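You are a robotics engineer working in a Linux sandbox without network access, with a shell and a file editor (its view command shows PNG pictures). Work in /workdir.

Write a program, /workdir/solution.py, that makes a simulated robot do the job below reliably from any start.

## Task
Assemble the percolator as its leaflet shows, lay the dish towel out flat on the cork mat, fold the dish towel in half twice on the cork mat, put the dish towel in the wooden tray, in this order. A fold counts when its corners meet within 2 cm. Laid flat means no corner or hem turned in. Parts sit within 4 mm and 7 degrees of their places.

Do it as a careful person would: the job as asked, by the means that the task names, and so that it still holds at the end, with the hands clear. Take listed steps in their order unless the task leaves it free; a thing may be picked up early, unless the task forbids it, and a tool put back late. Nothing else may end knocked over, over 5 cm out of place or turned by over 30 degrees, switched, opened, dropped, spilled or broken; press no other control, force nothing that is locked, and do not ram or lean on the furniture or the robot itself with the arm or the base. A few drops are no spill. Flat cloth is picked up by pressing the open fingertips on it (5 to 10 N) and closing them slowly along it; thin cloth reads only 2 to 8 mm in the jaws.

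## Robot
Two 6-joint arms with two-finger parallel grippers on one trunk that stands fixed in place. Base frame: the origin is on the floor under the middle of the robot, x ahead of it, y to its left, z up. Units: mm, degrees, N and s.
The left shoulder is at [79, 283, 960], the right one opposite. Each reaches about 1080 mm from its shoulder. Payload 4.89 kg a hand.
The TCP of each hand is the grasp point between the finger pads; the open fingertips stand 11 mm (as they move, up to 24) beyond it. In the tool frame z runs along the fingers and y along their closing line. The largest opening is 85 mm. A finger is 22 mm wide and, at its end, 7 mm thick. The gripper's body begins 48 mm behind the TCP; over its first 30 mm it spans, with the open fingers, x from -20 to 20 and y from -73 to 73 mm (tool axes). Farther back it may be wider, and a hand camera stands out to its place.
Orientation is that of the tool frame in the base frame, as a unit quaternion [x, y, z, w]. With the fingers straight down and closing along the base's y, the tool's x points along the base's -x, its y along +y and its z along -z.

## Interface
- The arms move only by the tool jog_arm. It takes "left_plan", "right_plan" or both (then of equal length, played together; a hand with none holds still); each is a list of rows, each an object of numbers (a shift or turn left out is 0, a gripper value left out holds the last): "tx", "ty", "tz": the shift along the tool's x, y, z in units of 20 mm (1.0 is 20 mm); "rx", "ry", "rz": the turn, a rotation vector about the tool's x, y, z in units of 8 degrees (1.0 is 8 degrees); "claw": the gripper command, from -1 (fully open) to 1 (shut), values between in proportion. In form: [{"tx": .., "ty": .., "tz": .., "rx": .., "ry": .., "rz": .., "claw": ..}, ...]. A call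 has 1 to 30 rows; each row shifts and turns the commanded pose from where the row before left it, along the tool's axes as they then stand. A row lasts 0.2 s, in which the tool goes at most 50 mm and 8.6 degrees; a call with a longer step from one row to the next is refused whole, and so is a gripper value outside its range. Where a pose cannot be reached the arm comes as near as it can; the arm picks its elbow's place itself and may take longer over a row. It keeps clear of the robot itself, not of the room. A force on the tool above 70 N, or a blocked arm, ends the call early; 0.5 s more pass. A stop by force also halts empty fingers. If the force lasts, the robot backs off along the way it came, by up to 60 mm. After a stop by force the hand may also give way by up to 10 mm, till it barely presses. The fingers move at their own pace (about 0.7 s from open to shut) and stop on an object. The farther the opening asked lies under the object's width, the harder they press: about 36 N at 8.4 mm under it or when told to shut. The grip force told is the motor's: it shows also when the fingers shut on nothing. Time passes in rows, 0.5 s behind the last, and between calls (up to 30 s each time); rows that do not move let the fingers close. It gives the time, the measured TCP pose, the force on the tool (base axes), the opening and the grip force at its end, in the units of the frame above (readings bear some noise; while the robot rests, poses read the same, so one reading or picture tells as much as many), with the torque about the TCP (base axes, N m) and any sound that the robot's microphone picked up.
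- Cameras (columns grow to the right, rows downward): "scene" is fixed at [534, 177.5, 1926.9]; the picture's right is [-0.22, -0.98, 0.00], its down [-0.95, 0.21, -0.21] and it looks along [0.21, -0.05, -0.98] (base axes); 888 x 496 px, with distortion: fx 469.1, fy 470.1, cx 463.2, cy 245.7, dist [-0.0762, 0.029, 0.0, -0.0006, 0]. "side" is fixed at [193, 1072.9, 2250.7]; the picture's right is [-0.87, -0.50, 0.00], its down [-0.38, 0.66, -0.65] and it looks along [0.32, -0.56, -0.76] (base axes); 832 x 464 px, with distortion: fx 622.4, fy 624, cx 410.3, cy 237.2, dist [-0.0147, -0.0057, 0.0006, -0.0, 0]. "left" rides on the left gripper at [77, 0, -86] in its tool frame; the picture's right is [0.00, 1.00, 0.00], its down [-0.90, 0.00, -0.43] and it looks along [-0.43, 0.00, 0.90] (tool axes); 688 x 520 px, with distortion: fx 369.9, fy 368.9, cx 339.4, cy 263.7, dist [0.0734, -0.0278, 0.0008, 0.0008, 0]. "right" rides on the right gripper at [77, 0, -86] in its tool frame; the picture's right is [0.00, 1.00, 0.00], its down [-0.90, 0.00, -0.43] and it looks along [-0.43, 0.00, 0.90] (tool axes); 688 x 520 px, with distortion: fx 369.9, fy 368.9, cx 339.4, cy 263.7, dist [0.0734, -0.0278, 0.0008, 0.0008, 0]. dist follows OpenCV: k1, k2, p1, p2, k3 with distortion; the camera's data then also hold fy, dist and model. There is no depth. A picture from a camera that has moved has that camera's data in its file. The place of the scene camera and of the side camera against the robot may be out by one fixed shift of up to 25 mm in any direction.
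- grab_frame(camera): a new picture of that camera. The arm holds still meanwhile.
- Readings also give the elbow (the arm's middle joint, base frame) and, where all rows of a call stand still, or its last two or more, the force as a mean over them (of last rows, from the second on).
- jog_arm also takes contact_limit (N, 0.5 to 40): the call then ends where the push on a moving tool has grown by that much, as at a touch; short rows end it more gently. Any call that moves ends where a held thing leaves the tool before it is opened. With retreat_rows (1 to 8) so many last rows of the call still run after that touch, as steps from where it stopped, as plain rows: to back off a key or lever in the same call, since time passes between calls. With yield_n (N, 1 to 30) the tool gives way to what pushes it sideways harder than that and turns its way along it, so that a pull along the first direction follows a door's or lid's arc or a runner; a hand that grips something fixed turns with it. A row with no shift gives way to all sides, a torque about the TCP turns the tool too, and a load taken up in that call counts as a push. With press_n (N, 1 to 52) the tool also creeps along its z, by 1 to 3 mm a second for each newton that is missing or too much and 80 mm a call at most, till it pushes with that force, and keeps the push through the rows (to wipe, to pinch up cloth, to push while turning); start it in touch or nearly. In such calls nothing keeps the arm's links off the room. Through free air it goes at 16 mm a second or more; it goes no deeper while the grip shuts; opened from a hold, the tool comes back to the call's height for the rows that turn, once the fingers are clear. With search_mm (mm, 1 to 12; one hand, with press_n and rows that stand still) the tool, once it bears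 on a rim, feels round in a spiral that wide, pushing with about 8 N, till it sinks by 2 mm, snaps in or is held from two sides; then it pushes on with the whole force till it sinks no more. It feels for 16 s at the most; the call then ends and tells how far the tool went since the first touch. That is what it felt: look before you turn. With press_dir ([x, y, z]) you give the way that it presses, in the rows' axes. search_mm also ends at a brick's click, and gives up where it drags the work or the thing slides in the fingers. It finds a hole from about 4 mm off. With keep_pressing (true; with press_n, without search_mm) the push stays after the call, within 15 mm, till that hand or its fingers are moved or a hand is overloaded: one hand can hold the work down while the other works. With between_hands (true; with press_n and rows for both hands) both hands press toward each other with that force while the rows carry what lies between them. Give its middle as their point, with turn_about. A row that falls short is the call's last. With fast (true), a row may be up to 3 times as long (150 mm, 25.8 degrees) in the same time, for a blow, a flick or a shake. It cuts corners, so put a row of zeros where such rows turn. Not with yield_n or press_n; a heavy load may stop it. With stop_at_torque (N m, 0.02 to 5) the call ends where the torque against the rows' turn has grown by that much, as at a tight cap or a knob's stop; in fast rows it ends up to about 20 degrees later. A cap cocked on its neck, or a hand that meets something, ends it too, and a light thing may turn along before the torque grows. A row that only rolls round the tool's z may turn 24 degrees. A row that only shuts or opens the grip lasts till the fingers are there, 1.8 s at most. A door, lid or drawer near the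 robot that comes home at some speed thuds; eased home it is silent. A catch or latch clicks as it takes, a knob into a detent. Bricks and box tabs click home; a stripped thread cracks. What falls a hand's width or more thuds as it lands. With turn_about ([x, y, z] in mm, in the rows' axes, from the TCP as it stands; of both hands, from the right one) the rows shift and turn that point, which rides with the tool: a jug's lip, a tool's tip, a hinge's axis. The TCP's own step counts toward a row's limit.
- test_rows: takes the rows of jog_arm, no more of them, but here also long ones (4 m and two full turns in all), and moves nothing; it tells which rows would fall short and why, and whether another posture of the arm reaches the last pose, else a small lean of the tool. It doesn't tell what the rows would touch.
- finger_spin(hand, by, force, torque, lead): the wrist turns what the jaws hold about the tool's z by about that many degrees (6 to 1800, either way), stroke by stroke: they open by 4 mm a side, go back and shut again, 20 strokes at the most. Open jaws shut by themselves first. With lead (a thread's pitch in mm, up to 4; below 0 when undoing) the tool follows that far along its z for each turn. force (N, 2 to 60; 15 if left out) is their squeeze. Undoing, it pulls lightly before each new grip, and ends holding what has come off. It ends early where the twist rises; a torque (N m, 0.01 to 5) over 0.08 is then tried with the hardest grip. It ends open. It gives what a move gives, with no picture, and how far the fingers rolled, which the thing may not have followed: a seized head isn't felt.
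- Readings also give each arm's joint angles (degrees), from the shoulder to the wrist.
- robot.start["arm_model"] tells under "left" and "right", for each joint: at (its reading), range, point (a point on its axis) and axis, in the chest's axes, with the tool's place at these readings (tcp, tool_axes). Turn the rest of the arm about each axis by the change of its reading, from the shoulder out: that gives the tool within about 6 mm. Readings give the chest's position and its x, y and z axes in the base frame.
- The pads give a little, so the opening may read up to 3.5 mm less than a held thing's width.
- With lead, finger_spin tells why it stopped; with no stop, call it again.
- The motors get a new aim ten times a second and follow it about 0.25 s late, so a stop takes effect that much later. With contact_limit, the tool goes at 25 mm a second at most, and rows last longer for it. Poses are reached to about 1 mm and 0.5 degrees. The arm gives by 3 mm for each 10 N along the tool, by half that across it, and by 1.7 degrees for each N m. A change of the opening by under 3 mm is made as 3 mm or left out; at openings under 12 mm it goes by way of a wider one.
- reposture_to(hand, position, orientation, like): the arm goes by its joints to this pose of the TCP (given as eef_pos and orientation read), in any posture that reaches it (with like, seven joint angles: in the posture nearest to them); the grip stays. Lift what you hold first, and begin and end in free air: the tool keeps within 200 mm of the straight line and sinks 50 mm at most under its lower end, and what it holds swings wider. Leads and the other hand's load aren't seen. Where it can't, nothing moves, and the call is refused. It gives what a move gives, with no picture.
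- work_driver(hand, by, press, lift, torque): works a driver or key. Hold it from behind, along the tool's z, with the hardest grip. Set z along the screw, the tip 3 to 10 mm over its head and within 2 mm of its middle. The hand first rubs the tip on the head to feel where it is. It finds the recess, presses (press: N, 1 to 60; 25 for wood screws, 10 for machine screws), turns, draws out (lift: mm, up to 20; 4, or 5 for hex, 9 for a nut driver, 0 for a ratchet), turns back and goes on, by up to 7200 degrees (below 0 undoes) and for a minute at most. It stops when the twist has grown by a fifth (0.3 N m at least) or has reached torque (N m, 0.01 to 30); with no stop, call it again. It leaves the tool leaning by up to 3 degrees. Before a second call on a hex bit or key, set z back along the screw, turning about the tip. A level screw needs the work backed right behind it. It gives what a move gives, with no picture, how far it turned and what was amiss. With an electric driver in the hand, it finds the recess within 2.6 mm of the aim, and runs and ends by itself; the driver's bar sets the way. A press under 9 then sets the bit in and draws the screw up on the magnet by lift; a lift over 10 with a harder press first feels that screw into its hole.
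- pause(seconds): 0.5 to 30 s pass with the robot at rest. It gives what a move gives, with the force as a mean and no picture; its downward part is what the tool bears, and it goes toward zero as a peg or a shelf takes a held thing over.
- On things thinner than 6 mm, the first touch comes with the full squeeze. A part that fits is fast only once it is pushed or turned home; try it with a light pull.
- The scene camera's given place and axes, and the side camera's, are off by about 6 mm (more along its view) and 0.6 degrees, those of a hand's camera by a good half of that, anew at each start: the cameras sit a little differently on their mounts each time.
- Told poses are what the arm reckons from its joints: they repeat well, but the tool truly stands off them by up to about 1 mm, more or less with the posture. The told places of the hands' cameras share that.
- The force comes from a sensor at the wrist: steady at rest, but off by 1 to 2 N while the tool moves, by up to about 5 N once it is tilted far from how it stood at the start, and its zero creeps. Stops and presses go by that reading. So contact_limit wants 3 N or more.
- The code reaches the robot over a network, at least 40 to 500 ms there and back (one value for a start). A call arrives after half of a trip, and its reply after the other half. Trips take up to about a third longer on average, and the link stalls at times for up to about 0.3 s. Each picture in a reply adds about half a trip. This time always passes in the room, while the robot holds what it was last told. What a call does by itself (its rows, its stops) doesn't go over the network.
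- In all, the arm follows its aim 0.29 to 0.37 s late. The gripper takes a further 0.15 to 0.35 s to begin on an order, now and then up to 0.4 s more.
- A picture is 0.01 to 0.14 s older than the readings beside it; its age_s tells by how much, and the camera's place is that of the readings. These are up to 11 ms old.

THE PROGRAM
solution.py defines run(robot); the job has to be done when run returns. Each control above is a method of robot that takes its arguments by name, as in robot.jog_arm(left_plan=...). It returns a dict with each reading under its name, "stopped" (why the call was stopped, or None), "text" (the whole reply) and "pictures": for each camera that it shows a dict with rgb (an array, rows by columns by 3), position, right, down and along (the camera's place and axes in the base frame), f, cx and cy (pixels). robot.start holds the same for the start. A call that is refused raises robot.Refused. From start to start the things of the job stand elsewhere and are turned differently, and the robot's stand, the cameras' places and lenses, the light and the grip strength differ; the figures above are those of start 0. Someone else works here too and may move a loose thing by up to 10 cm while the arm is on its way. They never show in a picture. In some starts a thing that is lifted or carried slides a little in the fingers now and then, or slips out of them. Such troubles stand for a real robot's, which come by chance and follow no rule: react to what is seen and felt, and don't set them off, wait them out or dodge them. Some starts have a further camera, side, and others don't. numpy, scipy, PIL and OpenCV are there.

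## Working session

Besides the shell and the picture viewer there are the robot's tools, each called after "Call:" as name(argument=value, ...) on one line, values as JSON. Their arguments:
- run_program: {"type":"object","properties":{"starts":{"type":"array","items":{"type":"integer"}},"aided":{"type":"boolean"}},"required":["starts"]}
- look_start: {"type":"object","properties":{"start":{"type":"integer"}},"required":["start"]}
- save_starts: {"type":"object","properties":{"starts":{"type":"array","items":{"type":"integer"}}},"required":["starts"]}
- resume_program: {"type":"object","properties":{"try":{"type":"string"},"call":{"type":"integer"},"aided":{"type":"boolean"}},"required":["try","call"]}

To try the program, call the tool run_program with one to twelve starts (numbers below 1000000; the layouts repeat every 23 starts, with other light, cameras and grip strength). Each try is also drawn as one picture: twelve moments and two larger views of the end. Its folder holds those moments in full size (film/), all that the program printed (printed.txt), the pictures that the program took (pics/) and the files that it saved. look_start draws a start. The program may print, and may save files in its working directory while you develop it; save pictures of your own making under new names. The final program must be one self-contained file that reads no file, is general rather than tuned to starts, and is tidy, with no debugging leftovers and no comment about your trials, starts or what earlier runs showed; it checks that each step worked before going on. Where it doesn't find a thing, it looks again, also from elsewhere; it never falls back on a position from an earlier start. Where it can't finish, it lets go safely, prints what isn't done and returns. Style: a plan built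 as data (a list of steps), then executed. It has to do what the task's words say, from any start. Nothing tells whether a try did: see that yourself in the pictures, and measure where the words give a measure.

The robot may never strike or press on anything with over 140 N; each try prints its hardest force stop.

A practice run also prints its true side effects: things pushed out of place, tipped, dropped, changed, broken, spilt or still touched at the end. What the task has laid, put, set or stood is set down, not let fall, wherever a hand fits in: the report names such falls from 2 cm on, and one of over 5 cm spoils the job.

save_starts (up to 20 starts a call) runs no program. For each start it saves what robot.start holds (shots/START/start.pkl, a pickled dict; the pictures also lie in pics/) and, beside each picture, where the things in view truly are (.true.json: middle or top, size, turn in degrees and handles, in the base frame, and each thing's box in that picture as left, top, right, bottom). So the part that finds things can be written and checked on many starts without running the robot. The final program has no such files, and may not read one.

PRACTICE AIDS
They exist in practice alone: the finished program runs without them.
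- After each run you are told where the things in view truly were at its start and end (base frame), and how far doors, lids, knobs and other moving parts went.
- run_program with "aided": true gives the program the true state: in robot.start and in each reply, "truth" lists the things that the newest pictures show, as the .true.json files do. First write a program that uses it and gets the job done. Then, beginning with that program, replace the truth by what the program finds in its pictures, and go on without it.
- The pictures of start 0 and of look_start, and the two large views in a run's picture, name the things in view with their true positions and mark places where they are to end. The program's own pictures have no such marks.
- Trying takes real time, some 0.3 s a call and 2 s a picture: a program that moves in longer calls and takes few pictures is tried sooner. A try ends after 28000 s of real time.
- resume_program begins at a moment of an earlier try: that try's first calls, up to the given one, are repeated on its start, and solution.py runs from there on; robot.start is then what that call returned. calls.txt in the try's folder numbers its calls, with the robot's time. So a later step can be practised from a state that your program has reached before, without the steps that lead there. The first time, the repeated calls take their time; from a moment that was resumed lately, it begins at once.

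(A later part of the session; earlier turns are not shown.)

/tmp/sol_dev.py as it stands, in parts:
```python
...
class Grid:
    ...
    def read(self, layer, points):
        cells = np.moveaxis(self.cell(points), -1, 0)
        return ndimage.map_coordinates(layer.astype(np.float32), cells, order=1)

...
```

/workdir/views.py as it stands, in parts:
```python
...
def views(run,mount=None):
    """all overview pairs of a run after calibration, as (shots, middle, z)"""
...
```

```bash
cd /workdir; cat p/20_towel_sight.py p/30_arms.py p/40_table.py p/60_plan.py
```

```text
@dataclass
class Rectangle:
    """Something oblong that lies level; length is measured along the bearing."""
    middle: np.ndarray
    bearing: float
    length: float
    width: float

    def beyond(self, points):
        """How far points lie outside the edges (negative inside)."""
        offsets = np.asarray(points, float)[..., :2] - self.middle[:2]
        return np.maximum(np.abs(offsets @ heading(self.bearing)[:2]) - self.length / 2,
                          np.abs(offsets @ heading(self.bearing + 90)[:2]) - self.width / 2)

    def corners(self):
        along, across = heading(self.bearing)[:2] * self.length / 2, heading(self.bearing + 90)[:2] * self.width / 2
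        return self.middle[:2] + np.array([along + across, across - along, -along - across, along - across])


# ---------------------------------------------------------------- seeing the towel

TOWEL_LENGTH, TOWEL_WIDTH = 414.0, 293.0


def largest_patch(mask):
    count, labels, stats, _ = cv2.connectedComponentsWithStats(mask.astype(np.uint8))
    if count < 2:
        return np.zeros(mask.shape, bool)
    return labels == 1 + np.argmax(stats[1:, cv2.CC_STAT_AREA])


def border(mask):
    """The outer border of a mask's one patch, as (row, column) pairs."""
    lines, _ = cv2.findContours(mask.astype(np.uint8), cv2.RETR_EXTERNAL, cv2.CHAIN_APPROX_NONE)
    return max(lines, key=len)[:, 0, ::-1]


@dataclass
class Tip:
    """A jutting corner of the outline: its place, the bearing that halves it and its angle."""
    place: np.ndarray
    inward: float
    angle: float


@dataclass(frozen=True)
class Form:
    """The outline of the towel in one state: its size, and how far sides and corners may be off."""
    name: str
    lengths: tuple
    widths: tuple
    stray: float
    bluntness: float


FLAT = Form("flat", (406, 422), (287, 301), 6, 6.5)
NEARLY_FLAT = Form("flat", (404, 424), (286, 303), 7, 12)
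ROUGHLY_FLAT = Form("flat", (398, 426), (280, 305), 30, 45)
HALVED = Form("folded in half", (285, 309), (198, 215), 10, 14)
ROUGHLY_HALVED = Form("folded in half", (282, 318), (196, 217), 18, 18)
QUARTERED = Form("folded in four", (197, 221), (139, 160), 10, 16)


class LyingTowel:
    """The towel as the hand cameras see it from above; its area is 0 if they do not."""

    def __init__(self, shots, middle, z, half=(290, 400), on_wood=False):
        self.grid = grid = Grid(middle, *half, 1.0)
        view = mosaic(shots, grid, z)
        red = cv2.morphologyEx((view.seen & (view.red > 0.4)).astype(np.uint8), cv2.MORPH_OPEN, grid.disc(1))
        pale = view.yellow < -0.2
        if on_wood and red.any():
            pale &= ndimage.maximum_filter(view.grey, 3) > np.median(view.grey[red > 0]) + 0.33
        cloth = view.seen & (view.red > -0.3) & (pale | (view.red > 0.45))
        cloth &= cv2.dilate(red, grid.disc(13)) > 0
        cloth = cv2.morphologyEx(cloth.astype(np.uint8), cv2.MORPH_OPEN, grid.disc(1))
        self.mask = ndimage.binary_fill_holes(largest_patch(cloth))
        self.area, self.middle = float(self.mask.sum()), middle
        if self.area < 4000:
            self.area = 0.0
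            return
        self.outline = grid.place(border(self.mask))
        self.middle = grid.xy[self.mask].mean(axis=0)
        self.depth = ndimage.distance_transform_edt(self.mask)
        self.whole = bool(view.seen[cv2.dilate(self.mask.astype(np.uint8), grid.disc(4)) > 0].all())
        slope = sum(part * ndimage.gaussian_filter(view.red, 1.5, order=order)
                    for part, order in ((1, (1, 0)), (1j, (0, 1))))
        strength = np.abs(slope) ** 2 * (self.depth > 5)
        weave = strength * np.exp(4j * np.angle(slope))
        self.weave = np.angle(ndimage.gaussian_filter(weave, 12))

    def depth_at(self, points):
        """How far inside the outline these points lie (0 outside)."""
        return self.grid.read(self.depth, points)

    def tips(self):
        line, count = self.outline, len(self.outline)
        back, ahead_of = (np.roll(line, shift, axis=0) - line for shift in (28, -28))
        back, ahead_of = (np.arctan2(v[:, 1], v[:, 0]) for v in (back, ahead_of))
        opening = np.abs(wrap(np.degrees(ahead_of - back)))
        halving = np.degrees(np.angle(np.exp(1j * back) + np.exp(1j * ahead_of)))
        sharpest = ndimage.minimum_filter1d(opening + 1e-6 * np.arange(count), 41, mode="wrap")
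        found = np.nonzero((opening + 1e-6 * np.arange(count) == sharpest) & (opening < 140))[0]
        return [Tip(line[k], halving[k], opening[k]) for k in found
                if self.depth_at([line[k] + 10 * heading(halving[k])[:2]])[0] > 0.5]

    def near_hem(self):
        """Both ends of a long hem that faces the robot and lies open, with the stripes along it; else None."""
        def merit(left, right):
            bearing = angle_of(left.place - right.place)
            if (not TOWEL_LENGTH - 28 < gap(left.place, right.place) < TOWEL_LENGTH + 18
                    or abs(bearing - 90) > 35 or max(left.angle, right.angle) > 135):
                return 0.0
            line = np.linspace(left.place, right.place, 24)[3:-3]
            stripes = np.maximum(np.cos(self.weave - 4 * np.radians(bearing)), 0) ** 2 * self.mask
            inside, outside = (self.grid.read(stripes, line + depth * heading(bearing - 90)[:2]) for depth in (25, -24))
            return inside.mean() - outside.mean()

        best = max(permutations(self.tips(), 2), key=lambda tips: merit(*tips), default=None)
        note("  near hem", best and (round(merit(*best), 2), [(t.place, round(t.angle)) for t in best]))
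        if best is None or merit(*best) < 0.6:
            return None
        squared = [min(self.corners(), key=partial(gap, tip.place)) for tip in best]
        return {hand: corner if gap(corner, tip.place) < 14 else tip.place
                for hand, corner, tip in zip(SIDE, squared, best)}

    def rectangle(self):
        """The rectangle that fits the outline best, its bearing along the longer sides."""
        middle, size, bearing = cv2.minAreaRect(self.outline.astype(np.float32))
        fit = least_squares(lambda v: Rectangle(v[:2], *v[2:]).beyond(self.outline), [*middle, bearing, *size],
                            loss="soft_l1", f_scale=2)
        bearing, length, width = fit.x[2:] + [0, 1, 1]
        if length < width:
            bearing, length, width = bearing + 90, width, length
        return Rectangle(fit.x[:2], wrap(bearing, 180), length, width)

    def corners(self):
        """Where neighbouring sides meet, each side taken as straight over its last 100 mm."""
        box, found = self.rectangle().corners(), []
        for k, corner in enumerate(box):
            ways = [unit(box[(k + step) % 4] - corner) for step in (1, -1)]
            local = (self.outline - corner) @ np.transpose(ways)
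            offsets = []
            for along, across in (local.T, local.T[::-1]):
                side = (along > 12) & (along < 100) & (across < np.minimum(along, 40))
                offsets.append(np.polyfit(along[side], across[side], 1)[1] if side.sum() > 20 else 0.0)
            found.append(corner + offsets[0] * ways[1] + offsets[1] * ways[0])
        return found

    def bluntness(self):
        """How far the outline stays short of each corner."""
        return [float(np.linalg.norm(self.outline - corner, axis=1).min()) for corner in self.corners()]

    def lies_as(self, form):
        shape = self.rectangle()
        return (form.lengths[0] < shape.length < form.lengths[1] and form.widths[0] < shape.width < form.widths[1]
                and np.percentile(np.abs(shape.beyond(self.outline)), 97) < form.stray
                and max(self.bluntness()) < form.bluntness)


def farthest_cloth(shot, grid, z):
    """The cloth farthest from the robot in a grazing view, in which it looks pale; None if there is none."""
    view = Layers(shot, grid, z)
    pale = view.seen & ~view.green & (view.yellow < -0.27) & (view.red > -0.3)
    cloth = largest_patch(cv2.morphologyEx(pale.astype(np.uint8), cv2.MORPH_OPEN, grid.disc(3)))
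    return grid.xy[cloth][-1] if cloth.sum() * grid.step ** 2 > 300 else None


def hanging_tip(shot, near):
    """The ray to the lowest point of the towel, which hangs about the upright line through 'near'."""
    red, yellow = tints(cv2.GaussianBlur(shot.rgb, (0, 0), 1.0))
    pale = (shot.free > 0) & (shot.rgb.min(axis=2) > 70) & (np.abs(red - yellow) < 0.2)
    cast_red, cast_yellow = (np.median(t[pale]) if pale.sum() > 2000 else 0.1 for t in (red, yellow))
    red, yellow = red - cast_red, yellow - cast_yellow
    green = cv2.GaussianBlur(shot.rgb[..., 1], (0, 0), 0.7)
    sliver = green < 0.8 * cv2.morphologyEx(green, cv2.MORPH_CLOSE, np.ones((1, 45)))
    sure = largest_patch(cv2.morphologyEx(((shot.free > 0) & (red > 0.3) & (red - yellow > 0.4)).astype(np.uint8),
                                          cv2.MORPH_CLOSE, np.ones((15, 15))))
    cloth = ((red > 0.17) & (red - yellow > 0.15)) | (sliver & (red > 0.02) & (red - yellow > -0.06))
    cloth &= ndimage.distance_transform_edt(~sure) < 120
    cloth = cv2.morphologyEx(((cloth | sure) & (shot.free > 0)).astype(np.uint8), cv2.MORPH_CLOSE, np.ones((5, 5)))
    cloth = largest_patch(cloth)
    if cloth.sum() < 400:
        return None
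    pixels = border(cloth)[:, ::-1]
    place, rays = shot.pose()[0], shot.rays(pixels)
    toward = at(np.asarray(near) - place, 0)
    heights = rays[:, 2] / np.maximum(rays @ unit(toward), 0.1)
    lowest = int(np.argmin(heights))
    column, row = pixels[lowest]
    cut_off = cv2.erode(shot.free, np.ones((9, 9)), borderValue=0)[row, column] == 0
    return None if cut_off else (place, rays[lowest])


def meeting_point(rays):
    """The point nearest to several rays, and its largest distance from one of them."""
    across = [np.eye(3) - np.outer(way, way) for _, way in rays]
    point = np.linalg.solve(sum(across), sum(m @ place for m, (place, _) in zip(across, rays)))
    return point, max(np.linalg.norm(m @ (point - place)) for m, (place, _) in zip(across, rays))


# ---------------------------------------------------------------- the arms

SHOULDER = {hand: np.array([60.0, 420.0 * side, 960.0]) for hand, side in SIDE.items()}
FINGERTIP = 23.0
FULL_OPENING = 85.0
UPPER_ARM, FOREARM, LONGEST_STRETCH, SHARPEST_BEND = 425.0, 392.0, 804.0, 269.0


def arm_plane(hand, place, frame):
    """For a tool pose: the bearing of the arm's plane, the arm's stretch in it and the wrist's bend."""
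    wrist = place - 242 * frame[:, 2] - SHOULDER[hand]
    bearing = angle_of(wrist) + SIDE[hand] * np.degrees(np.arcsin(min(1.0, 133.5 / np.hypot(*wrist[:2]))))
    onward = unit(np.cross(frame[:, 2], heading(bearing + 90)))
    forearm_end = wrist - 100 * onward
    out, up = forearm_end @ heading(bearing), forearm_end[2]
    stretch = np.hypot(out, up)
    elbow = np.arccos(np.clip((stretch ** 2 + FOREARM ** 2 - UPPER_ARM ** 2) / (2 * stretch * FOREARM), -1, 1))
    return bearing, stretch, np.degrees(np.arctan2(out, up) + elbow + np.arctan2(onward[2], onward @ heading(bearing)))


def within_reach(hand, place, frame):
    """The frame, tipped toward the shoulder as little as the arm's length asks."""
    toward = angle_of(SHOULDER[hand] - place + 242 * frame[:, 2])
    for angle in range(46):
        tipped = lean(frame, toward, angle)
        if arm_plane(hand, place, tipped)[1] <= LONGEST_STRETCH:
            return tipped
    raise Trouble(f"the {hand} hand cannot reach {np.round(place)}")


def by_fingertips(point, frame, opening=0.0):
    """The tool pose that has the fingertips at this point; they draw back as they open."""
    return point - (FINGERTIP - 12 * (opening / FULL_OPENING) ** 3) * frame[:, 2], frame


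def pose_values(hand, place, frame):
    """A pose as place, lean and yaw, the yaw counted so that the wrist never rolls through its stop."""
    axis = np.cross(frame[:, 2], UP)
    swing = axis * np.arctan2(np.linalg.norm(axis), -frame[2, 2]) / max(np.linalg.norm(axis), 1e-9)
    yaw = angle_of(-Rotation.from_rotvec(-swing).apply(frame[:, 0]))
    bearing = arm_plane(hand, place, frame)[0]
    return [*place, *swing, bearing + wrap(yaw - bearing)]


def poses_along(keys, marks):
    """The places and turns at these fractional indices into a list of pose values."""
    values = np.stack([np.interp(marks, np.arange(len(keys)), column) for column in np.transpose(keys)], axis=1)
    yaws = Rotation.from_rotvec(np.outer(np.radians(values[:, 6]), UP))
    return values[:, :3], Rotation.from_rotvec(values[:, 3:6]) * yaws * Rotation.from_matrix(down())


def steps_along(keys, marks):
    """The shifts and turns from each mark to the next, in the tool's axes."""
    places, turns = poses_along(keys, marks)
    back = turns[:-1].inv()
    return back.apply(np.diff(places, axis=0)), (back * turns[1:]).as_rotvec(degrees=True)


def claw(opening):
    return float(np.clip(1 - 2 * opening / FULL_OPENING, -1, 1))


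class Arms:
    """Both arms, moved by poses in the base frame."""

    def __init__(self, robot):
        self.robot, self.state = robot, robot.start
        self.mounts = {hand: np.zeros(6) for hand in SIDE}

    def place(self, hand):
        return np.array(self.state[hand + "_eef_pos"], float)

    def frame(self, hand):
        return Rotation.from_quat(self.state[hand + "_orientation"]).as_matrix()

    def opening(self, hand):
        return float(self.state[hand + "_width"])

    def shifted(self, hand, shift):
        return self.place(hand) + shift, self.frame(hand)

    def look(self, hand):
        picture = self.robot.grab_frame(camera=hand)["pictures"][hand]
        return Shot(picture, hand, self.opening(hand), self.mounts[hand])

    def jog(self, rows, **options):
        """Plays rows for one hand or both; tells whether the robot cut the call short."""
        try:
            self.state = self.robot.jog_arm(**{hand + "_plan": plan for hand, plan in rows.items()}, **options)
        except self.robot.Refused as refusal:
            raise Trouble(f"a move was refused ({refusal})")
        note_state(self)
        return bool(self.state["stopped"])

    def move(self, ways, pace=45.0, ramp=1, rest=0, opening=None, contact=None, press=None, tries=4):
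        """Takes each hand through its pose or list of poses, at pace mm a row.

        ramp rows ease the start and the end, and rest rows let things settle. With contact (N)
        the move ends at a touch, and the result tells whether it did. With press (N) the
        fingertips bear on what is under them all the way.
        """
        ways = {hand: way if isinstance(way, list) else [way] for hand, way in ways.items()}
        keys = {}
        for hand, way in ways.items():
            poses = [(place, within_reach(hand, place, frame)) for place, frame in way]
            keys[hand] = [pose_values(hand, *pose) for pose in [self.shifted(hand, 0)] + poses]
        legs = len(next(iter(keys.values()))) - 1
        fine = np.linspace(0, legs, 20 * legs + 1)
        costs = [np.linalg.norm(part, axis=1) / limit for values in keys.values()
                 for part, limit in zip(steps_along(values, fine), (pace, 8.2))]
        spent = np.concatenate([[0], np.cumsum(np.max(costs, axis=0) + 1e-6)])
        speeds = np.convolve(np.ones(int(np.ceil(spent[-1]))), np.ones(ramp))
        marks = np.interp(np.concatenate([[0], np.cumsum(speeds)]) / speeds.sum() * spent[-1], spent, fine)
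        rows = {}
        for hand, values in keys.items():
            shifts, turns = steps_along(values, marks)
            numbers = np.vstack([np.zeros((3 if press else 0, 6)), np.hstack([shifts / 20, turns / 8]), np.zeros((rest, 6))])
            rows[hand] = [dict(zip(("tx", "ty", "tz", "rx", "ry", "rz"), row)) for row in numbers.tolist()]
            if opening is not None:
                rows[hand][0]["claw"] = claw(opening)
        options = {name: value for name, value in (("contact_limit", contact), ("press_n", press)) if value}
        for first in range(0, len(numbers), 30):
            if self.jog({hand: plan[first:first + 30] for hand, plan in rows.items()}, **options):
                if contact is not None:
                    return True
                if "left the tool" not in self.state["stopped"] or tries == 1:
                    raise Trouble(f"a move was stopped ({self.state['stopped']})")
                places = {hand: poses_along(values, fine)[0] for hand, values in keys.items()}
                off = sum(np.linalg.norm(places[hand] - self.place(hand), axis=1) for hand in keys)
                leg = min(int(fine[np.argmin(off)]), legs - 1)
                rest_of_ways = {hand: way[leg:] for hand, way in ways.items()}
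                return self.move(rest_of_ways, pace, ramp, rest, opening, None, press, tries - 1)
        for hand, values in keys.items():
            if np.linalg.norm(self.place(hand) - values[-1][:3]) > 25:
                raise Trouble(f"the {hand} hand fell short of {np.round(values[-1][:3])}")
        return False

    def grip(self, hands, opening):
        self.jog({hand: [{"claw": claw(opening)}] for hand in hands})

    def pinch(self, hands, force=8):
        """Presses the open fingertips on cloth and shuts them slowly along it."""
        for _ in range(4):
            opening = max(13.0, *(self.opening(hand) for hand in hands))
            stages = [*np.linspace(opening, 13, int(opening / 6))[1:], 0, 0, 0, 0]
            rows = [{"tx": 0.0}] + [{"claw": claw(stage), "tx": 0.002 * (-1) ** k} for k, stage in enumerate(stages)]
            if not self.jog({hand: rows for hand in hands}, press_n=force):
                return

    def withdraw(self, height):
        """Draws hands that are below a height back along their fingers, then up to it."""
        ways = {}
        for hand in SIDE:
            place, frame = self.shifted(hand, -45 * self.frame(hand)[:, 2])
            if place[2] < height:
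                ways[hand] = [(place, frame), (at(place, height), frame)]
        if ways:
            self.move(ways)


# ---------------------------------------------------------------- the table

MAT_SIZE, MAT_THICKNESS = (400.0, 560.0), 4.0
TRAY_SIZE, TRAY_RIM, TRAY_FLOOR = (285.0, 225.0), 35.0, 6.0
REACH_MIDDLE = np.array([790.0, 0.0])
LOOK_HEIGHT = 1090.0


def facing(hand, yaw=0.0):
    """Fingers down and closing toward the bearing yaw, the camera on the hand's own side."""
    return down(yaw - 90 * SIDE[hand])


class Table:
    """The work top with the cork mat and the tray, measured with the hand cameras."""

    def __init__(self, arms):
        self.arms = arms
        self.mat = self.mat_z = self.front = self.tray = None

    def overview(self, middle, height=LOOK_HEIGHT):
        """Two pictures from above, one from each side of a middle, as far as the arms reach across."""
        x = np.clip(middle[0] - 20, 600, 840)
        self.arms.move({hand: (np.array([x, side * max(side * middle[1] + 128, -130), height]), facing(hand))
                        for hand, side in SIDE.items()}, rest=2, opening=FULL_OPENING)
        return [self.arms.look(hand) for hand in SIDE]

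    def find_mat(self, shots, middle):
        grid = Grid(middle, 330, 480, 2.0)
        view = mosaic(shots, grid, self.mat_z)
        score, middle, bearing = find_rectangle(view, grid, MAT_SIZE, view.brown, view.green)
        note("mat", round(score, 2), middle, bearing, self.mat_z)
        if score < 0.3:
            raise Trouble("the cork mat is not in view")
        self.mat = Rectangle(middle, bearing, *MAT_SIZE)

    def find_front(self, shots):
        """The table's front edge: where its top ends between the mat and the robot."""
        grid = Grid(self.mat.middle - (MAT_SIZE[0] / 2 + 40, 0), 60, 200, 1.0)
        view = mosaic(shots, grid, self.mat_z - MAT_THICKNESS)
        rise = np.diff(view.green.mean(axis=1))
        row = int(np.argmax(ndimage.uniform_filter1d(rise, 5)))
        if rise[max(row - 4, 0):row + 5].sum() < 0.4:
            raise Trouble("the table's front edge is not in view")
        self.front = grid.place([row + 0.5, 0])[0]
        note("front", self.front)

    def survey(self, attempt):
        """Finds the mat, then calibrates both hand cameras and the mat's height on its grain."""
        middle = REACH_MIDDLE + (0, (0, 120, -120)[attempt % 3])
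        shots = self.overview(middle - (40, 0)) + self.overview(middle + (40, 0))
        agreement, self.mat_z = max(cork_height(*shots[k::2], middle) for k in (0, 1))
        note("cork", self.mat_z, agreement)
        if agreement < 0.3:
            raise Trouble("no cork is in view")
        self.find_mat(shots, middle)
        for yaw, tilt, distance in ((-55, 0, 270), (0, 22, 270), (0, -15, 330), (55, 0, 270)):
            self.arms.move({hand: viewpoint(at(self.mat.middle + (-60, 190 * side), self.mat_z),
                                            ahead(yaw * side, tilt), distance) for hand, side in SIDE.items()}, rest=2)
            shots += [self.arms.look(hand) for hand in SIDE]
        self.mat_z = calibrate(shots, self.arms.mounts, self.mat.middle, self.mat_z)
        self.find_mat(shots, self.mat.middle)
        self.find_front(shots)
        self.tray = self.find_tray()

    def find_tray(self):
        """The rim of the tray beside the mat."""
        rim = self.mat_z - MAT_THICKNESS + TRAY_RIM
        middle = self.mat.middle - (20, (MAT_SIZE[1] + TRAY_SIZE[1]) / 2 + 30)
        for shift in ((0, 0), (-60, -80), (60, -80), (0, 0)):
            target = at(middle + shift, rim)
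            self.arms.move({"right": viewpoint(target + (25, 0, 0), ahead(0, 18), 380)}, rest=2, opening=FULL_OPENING)
            grid = Grid(target, 260, 260, 2.0)
            view = Layers(self.arms.look("right"), grid, rim)
            wood = view.seen & ~view.green & (view.yellow > -0.3) & (self.mat.beyond(grid.xy) > 8)
            score, found, bearing = find_rectangle(view, grid, TRAY_SIZE, wood, view.seen & ~wood)
            note("tray", round(score, 2), found, bearing)
            if score > 0.5 and gap(found, target) < 50:
                return Rectangle(found, bearing, *TRAY_SIZE)
            if score > 0.3:
                middle = found - shift
        raise Trouble("the wooden tray was not found")


# ---------------------------------------------------------------- the plan

@dataclass(eq=False)
class Step:
    """One piece of the job; act does it and checks it, and let_go frees the hands when that fails."""
    aim: str
    act: Callable
    let_go: Callable
    tries: int
    begin_again_at: "Step" = None
    failures: int = 0


def make_plan(arms):
    table = Table(arms)
    percolator, towel = Percolator(arms, table), Towel(arms, table)
    spreading = Step("lay the dish towel out flat on the cork mat", towel.spread, towel.let_go, 9)
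    if V.get('towel'): return [Step("find", table.survey, None, 1), spreading, Step("fold the dish towel in half", towel.fold_once, towel.let_go, 5, spreading), Step("fold the dish towel in half again", towel.fold_again, towel.let_go, 5, spreading), Step("put the dish towel in the wooden tray", towel.stow, towel.let_go, 5, spreading)]
    return [
        Step("find the cork mat and the tray", table.survey, partial(arms.withdraw, LOOK_HEIGHT), 3),
        *(Step(f"fit the {part.name}", partial(percolator.fit, part), percolator.let_go, 5) for part in PARTS),
        spreading,
        Step("fold the dish towel in half", towel.fold_once, towel.let_go, 5, spreading),
        Step("fold the dish towel in half again", towel.fold_again, towel.let_go, 5, spreading),
        Step("put the dish towel in the wooden tray", towel.stow, towel.let_go, 5, spreading),
    ]


def execute(plan):
    """Works through the steps, trying again where one fails; gives the steps that are left undone."""
    index = 0
    while index < len(plan):
        step = plan[index]
        note("STEP", step.aim, step.failures)
        if _t.time() - note_state.t0 > V.get('limit', 4500): break
        try:
            step.act(step.failures)
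            index += 1
        except Trouble as trouble:
            if not V: print(f"Could not {step.aim}: {trouble}.")
            note("TROUBLE", trouble)
            step.failures += 1
            try:
                step.let_go()
            except Trouble as hitch:
                print(f"While letting go: {hitch}.")
                note("TROUBLE2", hitch)
            if isinstance(trouble, Spoiled):
                index = plan.index(step.begin_again_at)
            if step.failures >= step.tries:
                break
    return plan[index:]


def run(robot):
    undone = execute(make_plan(Arms(robot)))
    note("END", [step.aim for step in undone])
    print("Not done: " + "; ".join(step.aim for step in undone) if undone else "The job is done.")
```

```bash
cd /workdir; cat t_fl4.py; cat dev.py; cat mk.sh; cat x/loop.py; cat x/tw.py; cat x/base.py; cat lg3.py; cat ed.py
```

```text
from t_fl3 import *
out=[]
for run in sorted(glob.glob('runs/03[78]_*')):
    for a in attempts(run[5:]):
        if not a['w']: continue
        C=a['C']; held=C[[C[:,1].argmin(),C[:,1].argmax()]]; g=S.Grid(held.mean(axis=0)[:2]+(85,0),40,70,1.5); v=S.Layers(a['shot'],g,a['z'])
        sl=S.ndimage.gaussian_filter(v.red,1.2,order=(1,0))+1j*S.ndimage.gaussian_filter(v.red,1.2,order=(0,1)); ok=cv2.erode(v.seen.astype(np.uint8),g.disc(5))>0
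        w=(abs(sl)**2*np.exp(4j*np.angle(sl)))[ok].sum(); b=np.degrees(np.angle(w))/4%90
        out.append((('left' if b>45 else 'right')==a['hand'],a['area'],round(b)))
print('top',[o[1:] for o in out if o[0]]); print('under',[o[1:] for o in out if not o[0]])
import json, glob, cv2, numpy as np, importlib, sys
def build(parts=None):
    src = ''.join(open(f).read() for f in sorted(glob.glob('/workdir/p/*.py')))
    ns = {'__name__': 'sol'}; import types; m = types.ModuleType('sol'); sys.modules['sol'] = m
    open('/tmp/sol_dev.py', 'w').write(src); exec(compile(src, '/tmp/sol_dev.py', 'exec'), m.__dict__); return m
S = build()
def shot(path, opening=85, mount=None):
    path = path.replace('.png', ''); c = json.load(open(path + '.json')); c['rgb'] = cv2.imread(path + '.png')[:, :, ::-1]
    return S.Shot(c, path.split('_')[-1], opening, np.zeros(6) if mount is None else mount)
def pics(run, cam=''): return sorted(glob.glob(f'/workdir/runs/{run}/pics/*{cam}.png'))
def show(ims, n, w=1900, out='/workdir/v/m.png'):
    from montage import montage
    ims = [np.clip(i if i.ndim == 3 else np.dstack([i] * 3), 0, 255).astype(np.uint8)[:, :, ::-1].copy() for i in ims]
    H = max(i.shape[0] for i in ims); W = max(i.shape[1] for i in ims)
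    ims = [cv2.copyMakeBorder(i, 0, H - i.shape[0], 0, W - i.shape[1], 0) for i in ims]
    cv2.imwrite(out, montage(ims, n, w))
def truth(n):
    T = {}
    for f in glob.glob(f'/workdir/shots/{n}/pics/*.true.json'):
        d = json.load(open(f)); d = d if isinstance(d, list) else d['things']
        for t in d: T[t['name']] = t
    return T
np.set_printoptions(precision=2, suppress=True, linewidth=200)
#!/bin/bash
cd /workdir; cat p/*.py $1 > solution.py; python3 -m pyflakes solution.py 2>/dev/null; python3 -c "import ast;ast.parse(open('solution.py').read())"; wc -l solution.py


def run(robot):
    import traceback
    V.update(limit=2900)
    try:
        plan = make_plan(Arms(robot))
        while not execute(plan):
            note("END DONE")
            plan = plan[-4:]
            for step in plan: step.failures = 0
        note("END")
    except Exception: note('EXC', traceback.format_exc())
V.update(towel=1, limit=1500)


def corners(arms):
    for t in arms.state.get('truth', []):
        if t['name'] == 'dish towel': return np.array(t['own_corners'])

def setup(robot, mat=(810.4, 38.7), left=(-.2, .3, -.1, -1.4, -3.3, -4.8), right=(0, -.2, -.2, -.9, .8, -2.1)):
    arms = Arms(robot); table = Table(arms); towel = Towel(arms, table)
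    arms.mounts['left'][:] = left; arms.mounts['right'][:] = right
    table.mat = Rectangle(np.array(mat), 0, *MAT_SIZE); table.mat_z = 743.8; table.front = 589.0
    return arms, table, towel

def rub(arms, shifts, force, pace=10.0, spin=0):
    n = int(np.ceil(max([abs(spin) / 6] + [np.linalg.norm(s) / pace for s in shifts.values()])))
    rows = {}
    for h, s in shifts.items():
        rows[h] = [{"tx": 0.0}] * 2
        for k in range(n):
            fr = turn(UP, spin * k / n) @ arms.frame(h)
            rows[h].append({**dict(zip(("tx", "ty", "tz"), (np.asarray(s, float) @ fr / n / 20).tolist())), "rz": -spin / n / 8})
        rows[h].append({"tx": 0.0})
    arms.jog(rows, press_n=force)

def run(robot):
    import traceback, os
    if os.path.exists('/workdir/queue.txt'):
        Q = open('/workdir/queue.txt').read().split('\n')
        if Q[0]: V.update(eval(Q[0])); open('/workdir/queue.txt', 'w').write('\n'.join(Q[1:])); note('STEP', V)
    try: experiment(robot)
    except Exception: note('EXC', traceback.format_exc())
import glob,re,sys
for d in sorted(glob.glob(f'runs/{sys.argv[1]}_start{sys.argv[2] if len(sys.argv)>2 else "*"}')):
    out=[]
    for l in open(d+'/log.txt'):
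        l=l.rstrip()
        if l.startswith('STEP'):
            if re.match(r'STEP (fit|find).* 0$',l): continue
            out.append('\n #'+{'lay':'L','put':'S'}.get(l.split()[1],'F2' if 'again' in l else 'F1' if 'fold' in l else l[5:]))
        elif l.startswith('  seen'):
            m=re.search(r'(\d+x\d+) stray ([\d.]+)/\d+ area ([\d.]+) blunt \[(.*?)\]',l); a=float(m[3])
            sides=re.search(r'sides \[(.*)\]',l); sides=[int(x) for x in sides[1].split(',')] if sides else [0]
            out.append('a%d'%(a*100) if float(m[2])>22 else '%s/s%d/b%d'%(m[1],float(m[2]),max(map(int,m[4].split())))+('(%d)'%max(sides) if max(sides)<60 else '(%d)'%max(sorted(sides)[:2]) if sorted(sides)[1]<60 else ''))
        elif l.startswith('TROUBLE'): out.append('!'+l[8:].replace('the ','').replace('towel','')[:34])
        elif l.startswith('  variant'): out.append('v'+l.split()[1])
        elif l.startswith('  offset') and len(l)<14: out.append('o'+l.split()[1])
        elif l.startswith('  smooth'): out.append('SM')
        elif 'left the tool' in l: out.append('SLIP')
        elif l.startswith(('END','EXC')): out.append(l[:8])
    print(d[9:],*out)
def sub(path, old, new, count=1):
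    s=open(path).read(); assert old in s, (path, old[:60]); open(path,'w').write(s.replace(old,new,count))
def between(path, a, b, new):
    s=open(path).read(); i=s.index(a); j=s.index(b,i) if b else len(s); open(path,'w').write(s[:i]+new+s[j:])
H,N,SH,TS,PS,A,TB,P,T,PL=['p/'+f for f in ('00_head.py','01_note.py','10_shot.py','20_towel_sight.py','25_part_sight.py','30_arms.py','40_table.py','45_percolator.py','50_towel.py','60_plan.py')]
```

```bash
cd /workdir; python3 lg3.py 038 | cut -c1-220; cat t_fl3.py; cat mock3.py
```

```text
start100 !pump stem is no longer where it wa 
 #fit the pump stem 1 
 #L a19 v0 a89 411x296/s3/b4 
 #F1 300x206/s5/b4(16) 
 #F2 306x207/s9/b9(15) 207x151/s1/b4(15) 
 #S 211x147/s2/b5(15) o-12 209x151/s6/b5(19) END DONE 
 #L 231x160/s4/b8(19) !no two opposite corners were caugh 
 #L 161x150/s14/b17 v0 338x285/s14/b11 !'s near hem does not lie open 
 #L END
start101 
 #L a18 v1 398x285/s14/b4 410x294/s5/b3 
 #F1 299x208/s3/b3(9) 
 #F2 306x208/s4/b7(11) 209x151/s2/b3(14) 
 #S 211x148/s2/b4(14) o12 211x151/s7/b9(14) END DONE 
 #L 237x175/s7/b15(14) v1 399x291/s11/b4 411x296/s3/b2 
 #F1 298x208/s2/b3(5) 
 #F2 END
start102 
 #L 237x99/s17/b26 v1 399x287/s19/b12 410x295/s3/b3 
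 #F1 301x207/s2/b4(25) 
 #F2 307x208/s3/b6(25) 209x151/s2/b4(24) 
 #S 212x148/s2/b4(24) o26 209x149/s7/b9(22) END DONE 
 #L 235x176/s6/b11(22) v1 a46 !'s near hem does not lie open 
 #L a46 v1 a39 !'s near hem does not lie open 
 #L END
start103 
 #L a19 v0 a87 413x296/s3/b4 
 #F1 300x209/s2/b2(9) 
 #F2 306x209/s3/b7(10) 209x152/s2/b5(13) 
 #S 211x146/s2/b4(11) o12 209x147/s3/b5(14) END DONE 
 #L 236x176/s7/b11(14) v0 a42 !'s near hem does not lie open 
 #L a42 v0 SLIP !left hand has no cloth in its fing 
 #L END
start104 
 #L a17 v0 a48 !'s near hem does not lie open 
 #L a48 v1 a86 410x296/s4/b4 
 #F1 299x207/s2/b3(28) 
 #F2 306x208/s4/b7(28) 208x150/s2/b3(27) 
 #S 210x148/s2/b3(27) o26 209x137/s8/b8(25) ! does not lie folded inside tray 
 #L 233x163/s7/b10(25) v1 401x292/s12/b4 412x297/s4/b3 
 #F1 END
start105 !spreader plate is no longer where  
 #fit the spreader plate 1 
 #L a22 v1 384x290/s19/b7 !right hand has no cloth in its fin 
 #L 407x278/s13/b6 !right hand has no cloth in its fin 
 #L 409x274/s13/b6 !right hand has no cloth in its fin 
 #L 410x272/s14/b6 !right hand has no cloth in its fin 
 #L 409x267/s16/b3 !right hand has no cloth in its fin 
 #L 408x265/s18/b8 !right hand has no cloth in its fin 
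 #L a87 !right hand has no cloth in its fin 
 #L a84 v1 399x291/s11/b2 410x293/s5/b4 
 #F1 300x207/s2/b2(8) 
 #F2 305x208/s3/b7(9) 208x150/s2/b4(14) 
 #S 210x147/s2/b5(15) o26 207x143/s6/b7(15) END DONE 
 #L 235x173/s6/b10(15) v1 348x289/s16/b8 !'s near hem does not lie open 
 #L END
start106 !coffee basket is no longer where i 
 #fit the coffee basket 1 !coffee basket in fingers, or pot,  
 #fit the coffee basket 2 SLIP !coffee pot lid slipped out of fing 
 #fit the coffee pot lid 1 
 #L a17 v0 394x289/s15/b1 410x295/s4/b5 
 #F1 300x206/s2/b5(11) 
 #F2 307x207/s3/b6(12) 208x150/s2/b4(11) 
 #S 210x146/s2/b4(11) o12 208x149/s7/b9(14) END DONE 
 #L 233x176/s8/b12(14) !no two opposite corners were caugh 
 #L a21 v1 a92 409x294/s5/b5 
 #F1 END
start107 
 #L a14 v1 381x278/s21/b5 410x295/s4/b3 
 #F1 300x209/s2/b5(11) 
 #F2 308x209/s4/b7(11) 209x152/s2/b5(16) 
 #S 211x148/s2/b4(16) o26 207x146/s11/b12(39) ! does not lie folded inside tray 
 #L 233x171/s9/b14(39) !no two opposite corners were caugh 
 #L a21 v0 a70 !'s near hem does not lie open 
 #L END
start108 
 #L a18 v0 a85 411x296/s3/b3 
 #F1 301x206/s2/b5(10) 
 #F2 307x207/s3/b7(12) 209x151/s2/b5(12) 
 #S 211x147/s2/b4(13) o26 208x149/s6/b7(15) END DONE 
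 #L 233x175/s7/b8(15) v1 a52 !'s near hem does not lie open 
 #L a52 v1 a55 !'s near hem does not lie open 
 #L a55 v1 !no corner of a flap lies free 
 #L END
start109 
 #L a20 v1 a51 !'s near hem does not lie open 
 #L a51 v0 a46 !'s near hem does not lie open 
 #L a46 v0 a44 !'s near hem does not lie open 
 #L a44 v1 !no corner of a flap lies free 
 #L a43 v0 385x284/s18/b2 407x294/s7/b11 SM SM 400x282/s8/b14 !'s near hem does not lie open 
 #L END
from views import *
import ast,sys
def attempts(run):
    L=open(f'runs/{run}/log.txt').read().split('\n'); m=np.array([float(x) for x in re.findall(r'calibrate \[(.*?)\]','\n'.join(L))[-1].split()])
    fs=[f for f in pics(run) if 'left' in f or 'right' in f]; Z=[json.load(open(f[:-4]+'.json'))['position'] for f in fs]
    P=[fs[k+2] for k in range(len(fs)-2) if 'left' in fs[k] and 'right' in fs[k+1] and Z[k][2]<850 and Z[k+1][2]<850 and Z[k][0]<700]
    for f,i in zip(P,[i for i,l in enumerate(L) if l.startswith('  flap')]):
        hand=L[i].split()[1]; rest=L[i+1:i+25]; pin=[l for l in rest[:8] if '. pinch' in l]
        w=place=None
        if pin: g=re.search(hand[0]+r'(\[[-\d,]+\]) w([\d.]+)',pin[-1]); place,w=ast.literal_eval(g[1]),float(g[2])
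        res=next((re.search(r'(\d+x\d+).*area ([\d.]+)',l) for l in rest if l.startswith('  seen')),None)
        C=np.array(ast.literal_eval(L[i-1].split()[2]))
        yield dict(run=run,f=f,shot=shot(f,35,m[:6] if hand=='left' else m[6:12]),hand=hand,place=place,w=w,area=float(res[2]) if res and pin else 0,C=C,z=m[12]+2,size=res and res[1])
if __name__=='__main__':
    ims=[]; good=[]
    for run in sorted(glob.glob(f'runs/{sys.argv[1]}_*')):
        for a in attempts(run[5:]):
            if a['area']>.8: good.append(a['w']); continue
            if a['area']>.65 or not a['w']: continue
            mid=np.array([780,a['C'][:,1].mean()]); g=S.Grid(mid,160,270,1.0); im,ok=a['shot'].sample(g.points(a['z'])); im=np.ascontiguousarray(im*(.4+.6*ok[...,None]))
            cv2.circle(im,tuple(g.cell(a['place'])[::-1].astype(int)),21,(0,255,255),2)
            for c in a['C']: cv2.circle(im,tuple(g.cell(c)[::-1].astype(int)),4,(0,0,255),-1)
            im=im[::-1,::-1].copy(); cv2.putText(im,f"{run[14:]} {a['hand']} w{a['w']} a{a['area']}",(5,20),0,.7,(255,255,0),2); ims.append(im)
    print('good w',good); show(ims,3,1500)
from mock import *
S.note=lambda *a:None; S.note_seen=lambda *a:None
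Real=S.LyingTowel
def synth(poly,mid,half=(290,400)):
    t=Real.__new__(Real); t.grid=g=S.Grid(mid,*half,1.0); m=np.zeros(g.shape,np.uint8)
    cv2.fillPoly(m,[g.cell(np.array(poly,float))[:,::-1].round().astype(np.int32)],1); t.mask=m>0; t.area=float(m.sum())
    t.outline=g.place(S.border(t.mask)); t.middle=g.xy[t.mask].mean(axis=0); t.depth=S.ndimage.distance_transform_edt(t.mask); t.whole=True; t.weave=np.zeros(g.shape); return t
rect=lambda m,*a:S.Rectangle(np.array(m,float),*a).corners()
for my in (-110,-10,90):
  for flap in (1,-1):
    r=Fake(); A=S.Arms(r); A.look=lambda h:None; T=S.Table(A); T.mat=S.Rectangle(np.array([810.,my]),0,400,560); T.mat_z=744; T.front=588; T.tray=S.Rectangle(np.array([790.,my-423]),0,285,225); W=S.Towel(A,T)
    def low(hand):
        g=S.at(A.place(S.OTHER[hand]),1020)
        for i,d in ((35,400),(55,300),(15,300)): A.move({hand:W.level_view(hand,g,i,d)},opening=85)
        return g
    W.lowest_corner=low; y0=max(my-20,-90); side=1 if my-45>0 else -1
    flaps=[(668,y0+253),(668,y0-253),(668+239,y0+flap*85)]
    Q=[lambda:rect((800,my),30,250,120),lambda:flaps,lambda:rect(W.middle,88,412,293),lambda:rect(W.middle,90,412,293),
       lambda:rect(W.spot,0,296,208),lambda:rect((570+148,W.spot[1]),0,296,208),lambda:rect(W.spot,90,208,150),lambda:rect(W.spot,5,208,150),lambda:rect(T.tray.middle,0,208,150)]
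    A.look=lambda h:h; S.farthest_cloth=lambda h,*a:np.array(flaps[2]) if S.SIDE[h]==flap else None; S.LyingTowel=lambda shots,mid,z,half=(290,400),on_wood=0:synth(Q.pop(0)(),mid,half)
    print(my,flap)
    for f in (W.spread,W.fold_once,W.fold_again,W.stow):
        f(0)
        if f==W.spread or flap==1: r.report(f.__name__)
    W.smooth_corners(synth([W.middle+p for p in ((146,190),(130,206),(-130,206),(-146,190),(-146,-190),(-130,-206),(130,-206),(146,-190))],W.middle)); r.report('smooth')
    A.move({'left':W.hang_pose('left'),'right':W.level_view('right',S.at(W.middle,1050),35,300)}); r.w['left']=3.; W.let_go(); r.report('lower'); assert not Q
```

```bash
cd /workdir; cat > t_off.py <<'E'
import glob,re,sys,ast,numpy as np
np.set_printoptions(linewidth=200)
for d in sorted(glob.glob(f'runs/{sys.argv[1]}_start*')):
    L=open(d+'/log.txt').read().split('\n'); step=None; views={}; cyc=[]
    for l in L:
        if l.startswith('STEP'):
            step={'lay':'L','put':'S'}.get(l.split()[1],'F2' if 'again' in l else 'F1' if 'fold' in l else None)
            if step=='L' and 'F1' in views: cyc.append(views); views={}
        if l.startswith('TOWEL view') and step and 'no truth' not in l: views.setdefault(step,[]).append(np.array(ast.literal_eval(l.split()[2]),float))
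    cyc.append(views)
    for v in cyc:
        if 'F1' not in v or 'L' not in v: continue
        F=v['L'][-1]; H=v['F1'][-1]; s=1 if F[:,1].mean()>0 else -1
        # lead = bottom layer
        o=sorted(range(4),key=lambda k:(F[k,0]>F[:,0].mean(), s*F[k,1]>s*F[:,1].mean()))  # nearTop nearBot farTop farBot
        f=lambda v:str((v*[1,s,1]).astype(int).tolist()).replace(', ',',')
        out=[d[14:],'z',(F[o,2]-746).astype(int),'F1 n',f(H[o[1]]-H[o[0]]),'f',f(H[o[3]]-H[o[2]])]
        if 'F2' in v and len(v['F2'])>1: Q=v['F2'][-1]; out+=['F2',*[f(Q[k]-Q[o[3]]) for k in (o[2],o[0],o[1])]]
        if 'S' in v and len(v['S'])>1: Q=v['S'][-1]; out+=['S',*[f(Q[k]-Q[o[3]]) for k in (o[2],o[0],o[1])]]
        print(*out)
E
python3 t_off.py 038; python3 t_off.py 037
```

```text
100 z [-1  7  1  1] F1 n [-16,3,-2] f [-7,0,-5] F2 [6,-1,3] [-3,-3,12] [0,1,15] S [1,-7,6] [7,-2,13] [9,-3,16]
101 z [-1  5 -1  0] F1 n [-8,1,-3] f [-8,2,-1] F2 [8,-1,1] [-2,1,7] [-3,1,9] S [3,-9,0] [10,-2,7] [10,-1,9]
101 z [-1 -1  2  6] F1 n [-1,4,-2] f [-1,2,-5]
102 z [-1 -1 -1  6] F1 n [-8,3,-1] f [-19,16,0] F2 [19,-15,0] [11,-13,7] [14,-10,11] S [-12,-18,1] [-6,-12,8] [-3,-13,9]
103 z [ 4 -1 -1  2] F1 n [-6,1,-6] f [-4,2,-1] F2 [5,-3,1] [8,0,5] [9,1,10] S [-2,-6,1] [6,-10,4] [8,-9,7]
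104 z [-1 -1  7 13] F1 n [-6,-1,-2] f [-20,17,-11] F2 [22,-15,5] [12,-11,8] [13,-13,10] S [-14,-20,6] [-6,-14,6] [-6,-14,9]
105 z [-1 -1  0  2] F1 n [-8,1,-1] f [-6,1,-3] F2 [7,0,1] [-4,-1,9] [-4,-2,10] S [2,-7,0] [5,2,9] [5,3,11]
106 z [-1 -1 -1 -1] F1 n [-10,5,-1] f [-6,2,0] F2 [7,0,2] [-2,0,6] [-2,4,7] S [1,-8,1] [6,-2,6] [11,-1,7]
107 z [-1 -1  4  1] F1 n [10,3,-2] f [6,2,-7] F2 [-5,-2,2] [2,-2,4] [-14,-2,6] S [10,-26,11] [16,-35,7] [17,-20,13]
108 z [-1  2 -1  2] F1 n [-9,5,2] f [-7,4,-1] F2 [7,-4,1] [3,-2,7] [3,3,10] S [-1,-6,1] [5,-4,5] [9,-4,11]
16 z [ 2 -1  1  7] F1 n [9,4,-4] f [5,3,-2] F2 [-4,-2,1] [7,1,2] [-4,3,4] S [3,-2,1] [10,-14,1] [10,-1,5]
3 z [-1  0 -1  0] F1 n [-9,1,-1] f [-6,4,-2] F2 [5,-3,2] [0,1,8] [-3,1,11] S [-1,-6,1] [14,-4,7] [14,-2,12]
```

```bash
cd /workdir; cat > t_off2.py <<'E'
import glob,re,sys,ast,numpy as np
for d in sorted(glob.glob(f'runs/{sys.argv[1]}_start*')):
    L=open(d+'/log.txt').read().split('\n')
    for i,l in enumerate(L):
        if l.startswith('STEP fold the dish towel in half ') and 'again' not in l:
            pv=[x for x in L[:i] if x.startswith('TOWEL view')][-1]; sv=[x for x in L[:i] if x.startswith('  seen')][-1]
            if 'no truth' in pv: continue
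            F=np.array(ast.literal_eval(pv.split()[2]),float); pin=[x for x in L[i:i+12] if '. pinch' in x]
            if not pin: continue
            P=[ast.literal_eval(g) for g in re.findall(r'[lr](\[[-\d,]+\])',pin[-1])]; P.sort()
            near=F[np.argsort(F[:,0])[:2]].mean(0); far=F[np.argsort(F[:,0])[2:]].mean(0)
            lef=F[np.argsort(F[:,1])[2:]].mean(0); rig=F[np.argsort(F[:,1])[:2]].mean(0)
            a=lambda v:np.degrees(np.arctan2(v[1],v[0]))
            T=[x for x in L[i:i+25] if x.startswith('TOWEL')]
            print(d[14:],'mid %.1f'%a(far-near),'long %.1f'%(a(lef-rig)-90),re.search(r' b(-?\d+)',sv)[1],'pinch %.1f'%a(np.subtract(P[1],P[0])),'dy %.0f'%(np.mean(P,0)[1]-F[:,1].mean()), re.findall(r'w([\d.]+)',pin[-1]), T[1].split()[2] if len(T)>1 else '')
E
python3 t_off2.py 038; python3 t_off2.py 037
```

```text
100 mid -2.5 long -1.1 88 pinch -2.3 dy -0 ['2.3', '2.3'] [[915,-113,771],[636,-83,776],[619,-69,765],[909,-72,764]]
101 mid -1.9 long -3.1 87 pinch -2.1 dy -0 ['2.0', '3.6'] [[622,91,760],[911,74,762],[924,102,770],[632,96,765]]
101 mid -0.9 long -0.8 89 pinch -0.7 dy -1 ['2.8', '2.0'] [[919,101,771],[625,100,766],[624,95,763],[911,71,764]]
102 mid -1.5 long -2.8 88 pinch -2.3 dy -0 ['2.4', '2.8'] [[621,79,759],[905,67,765],[920,109,768],[628,104,765]]
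103 mid -1.7 long -2.8 88 pinch -2.1 dy 1 ['2.9', '2.9'] [[622,88,764],[909,73,764],[920,105,768],[626,102,771]]
104 mid 0.9 long -0.6 -90 pinch 0.5 dy 1 ['2.4', '2.7'] [[622,88,762],[902,68,766],[921,107,769],[631,93,771]]
105 mid -1.3 long -2.6 88 pinch -1.4 dy 1 ['3.0', '4.4'] [[621,84,759],[910,70,763],[922,110,769],[631,89,766]]
106 mid 0.2 long -1.2 90 pinch -0.2 dy 0 ['2.9', '2.9'] [[620,87,761],[907,78,762],[920,111,768],[631,92,764]]
107 mid -2.6 long -1.3 88 pinch -1.9 dy -1 ['2.7', '2.7'] [[917,72,763],[630,93,763],[618,96,765],[909,113,767]]
108 mid -1.7 long -2.9 88 pinch -2.1 dy -0 ['2.9', '2.9'] [[621,91,763],[911,81,765],[922,97,769],[631,93,764]]
16 mid -1.1 long -0.2 89 pinch -0.5 dy -1 ['3.1', '4.0'] [[915,63,768],[630,95,762],[620,102,764],[911,112,768]]
3 mid -2.6 long -1.0 89 pinch -1.6 dy -0 ['3.9', '3.9'] [[920,-116,768],[633,-91,770],[622,-82,764],[912,-87,763]]
```

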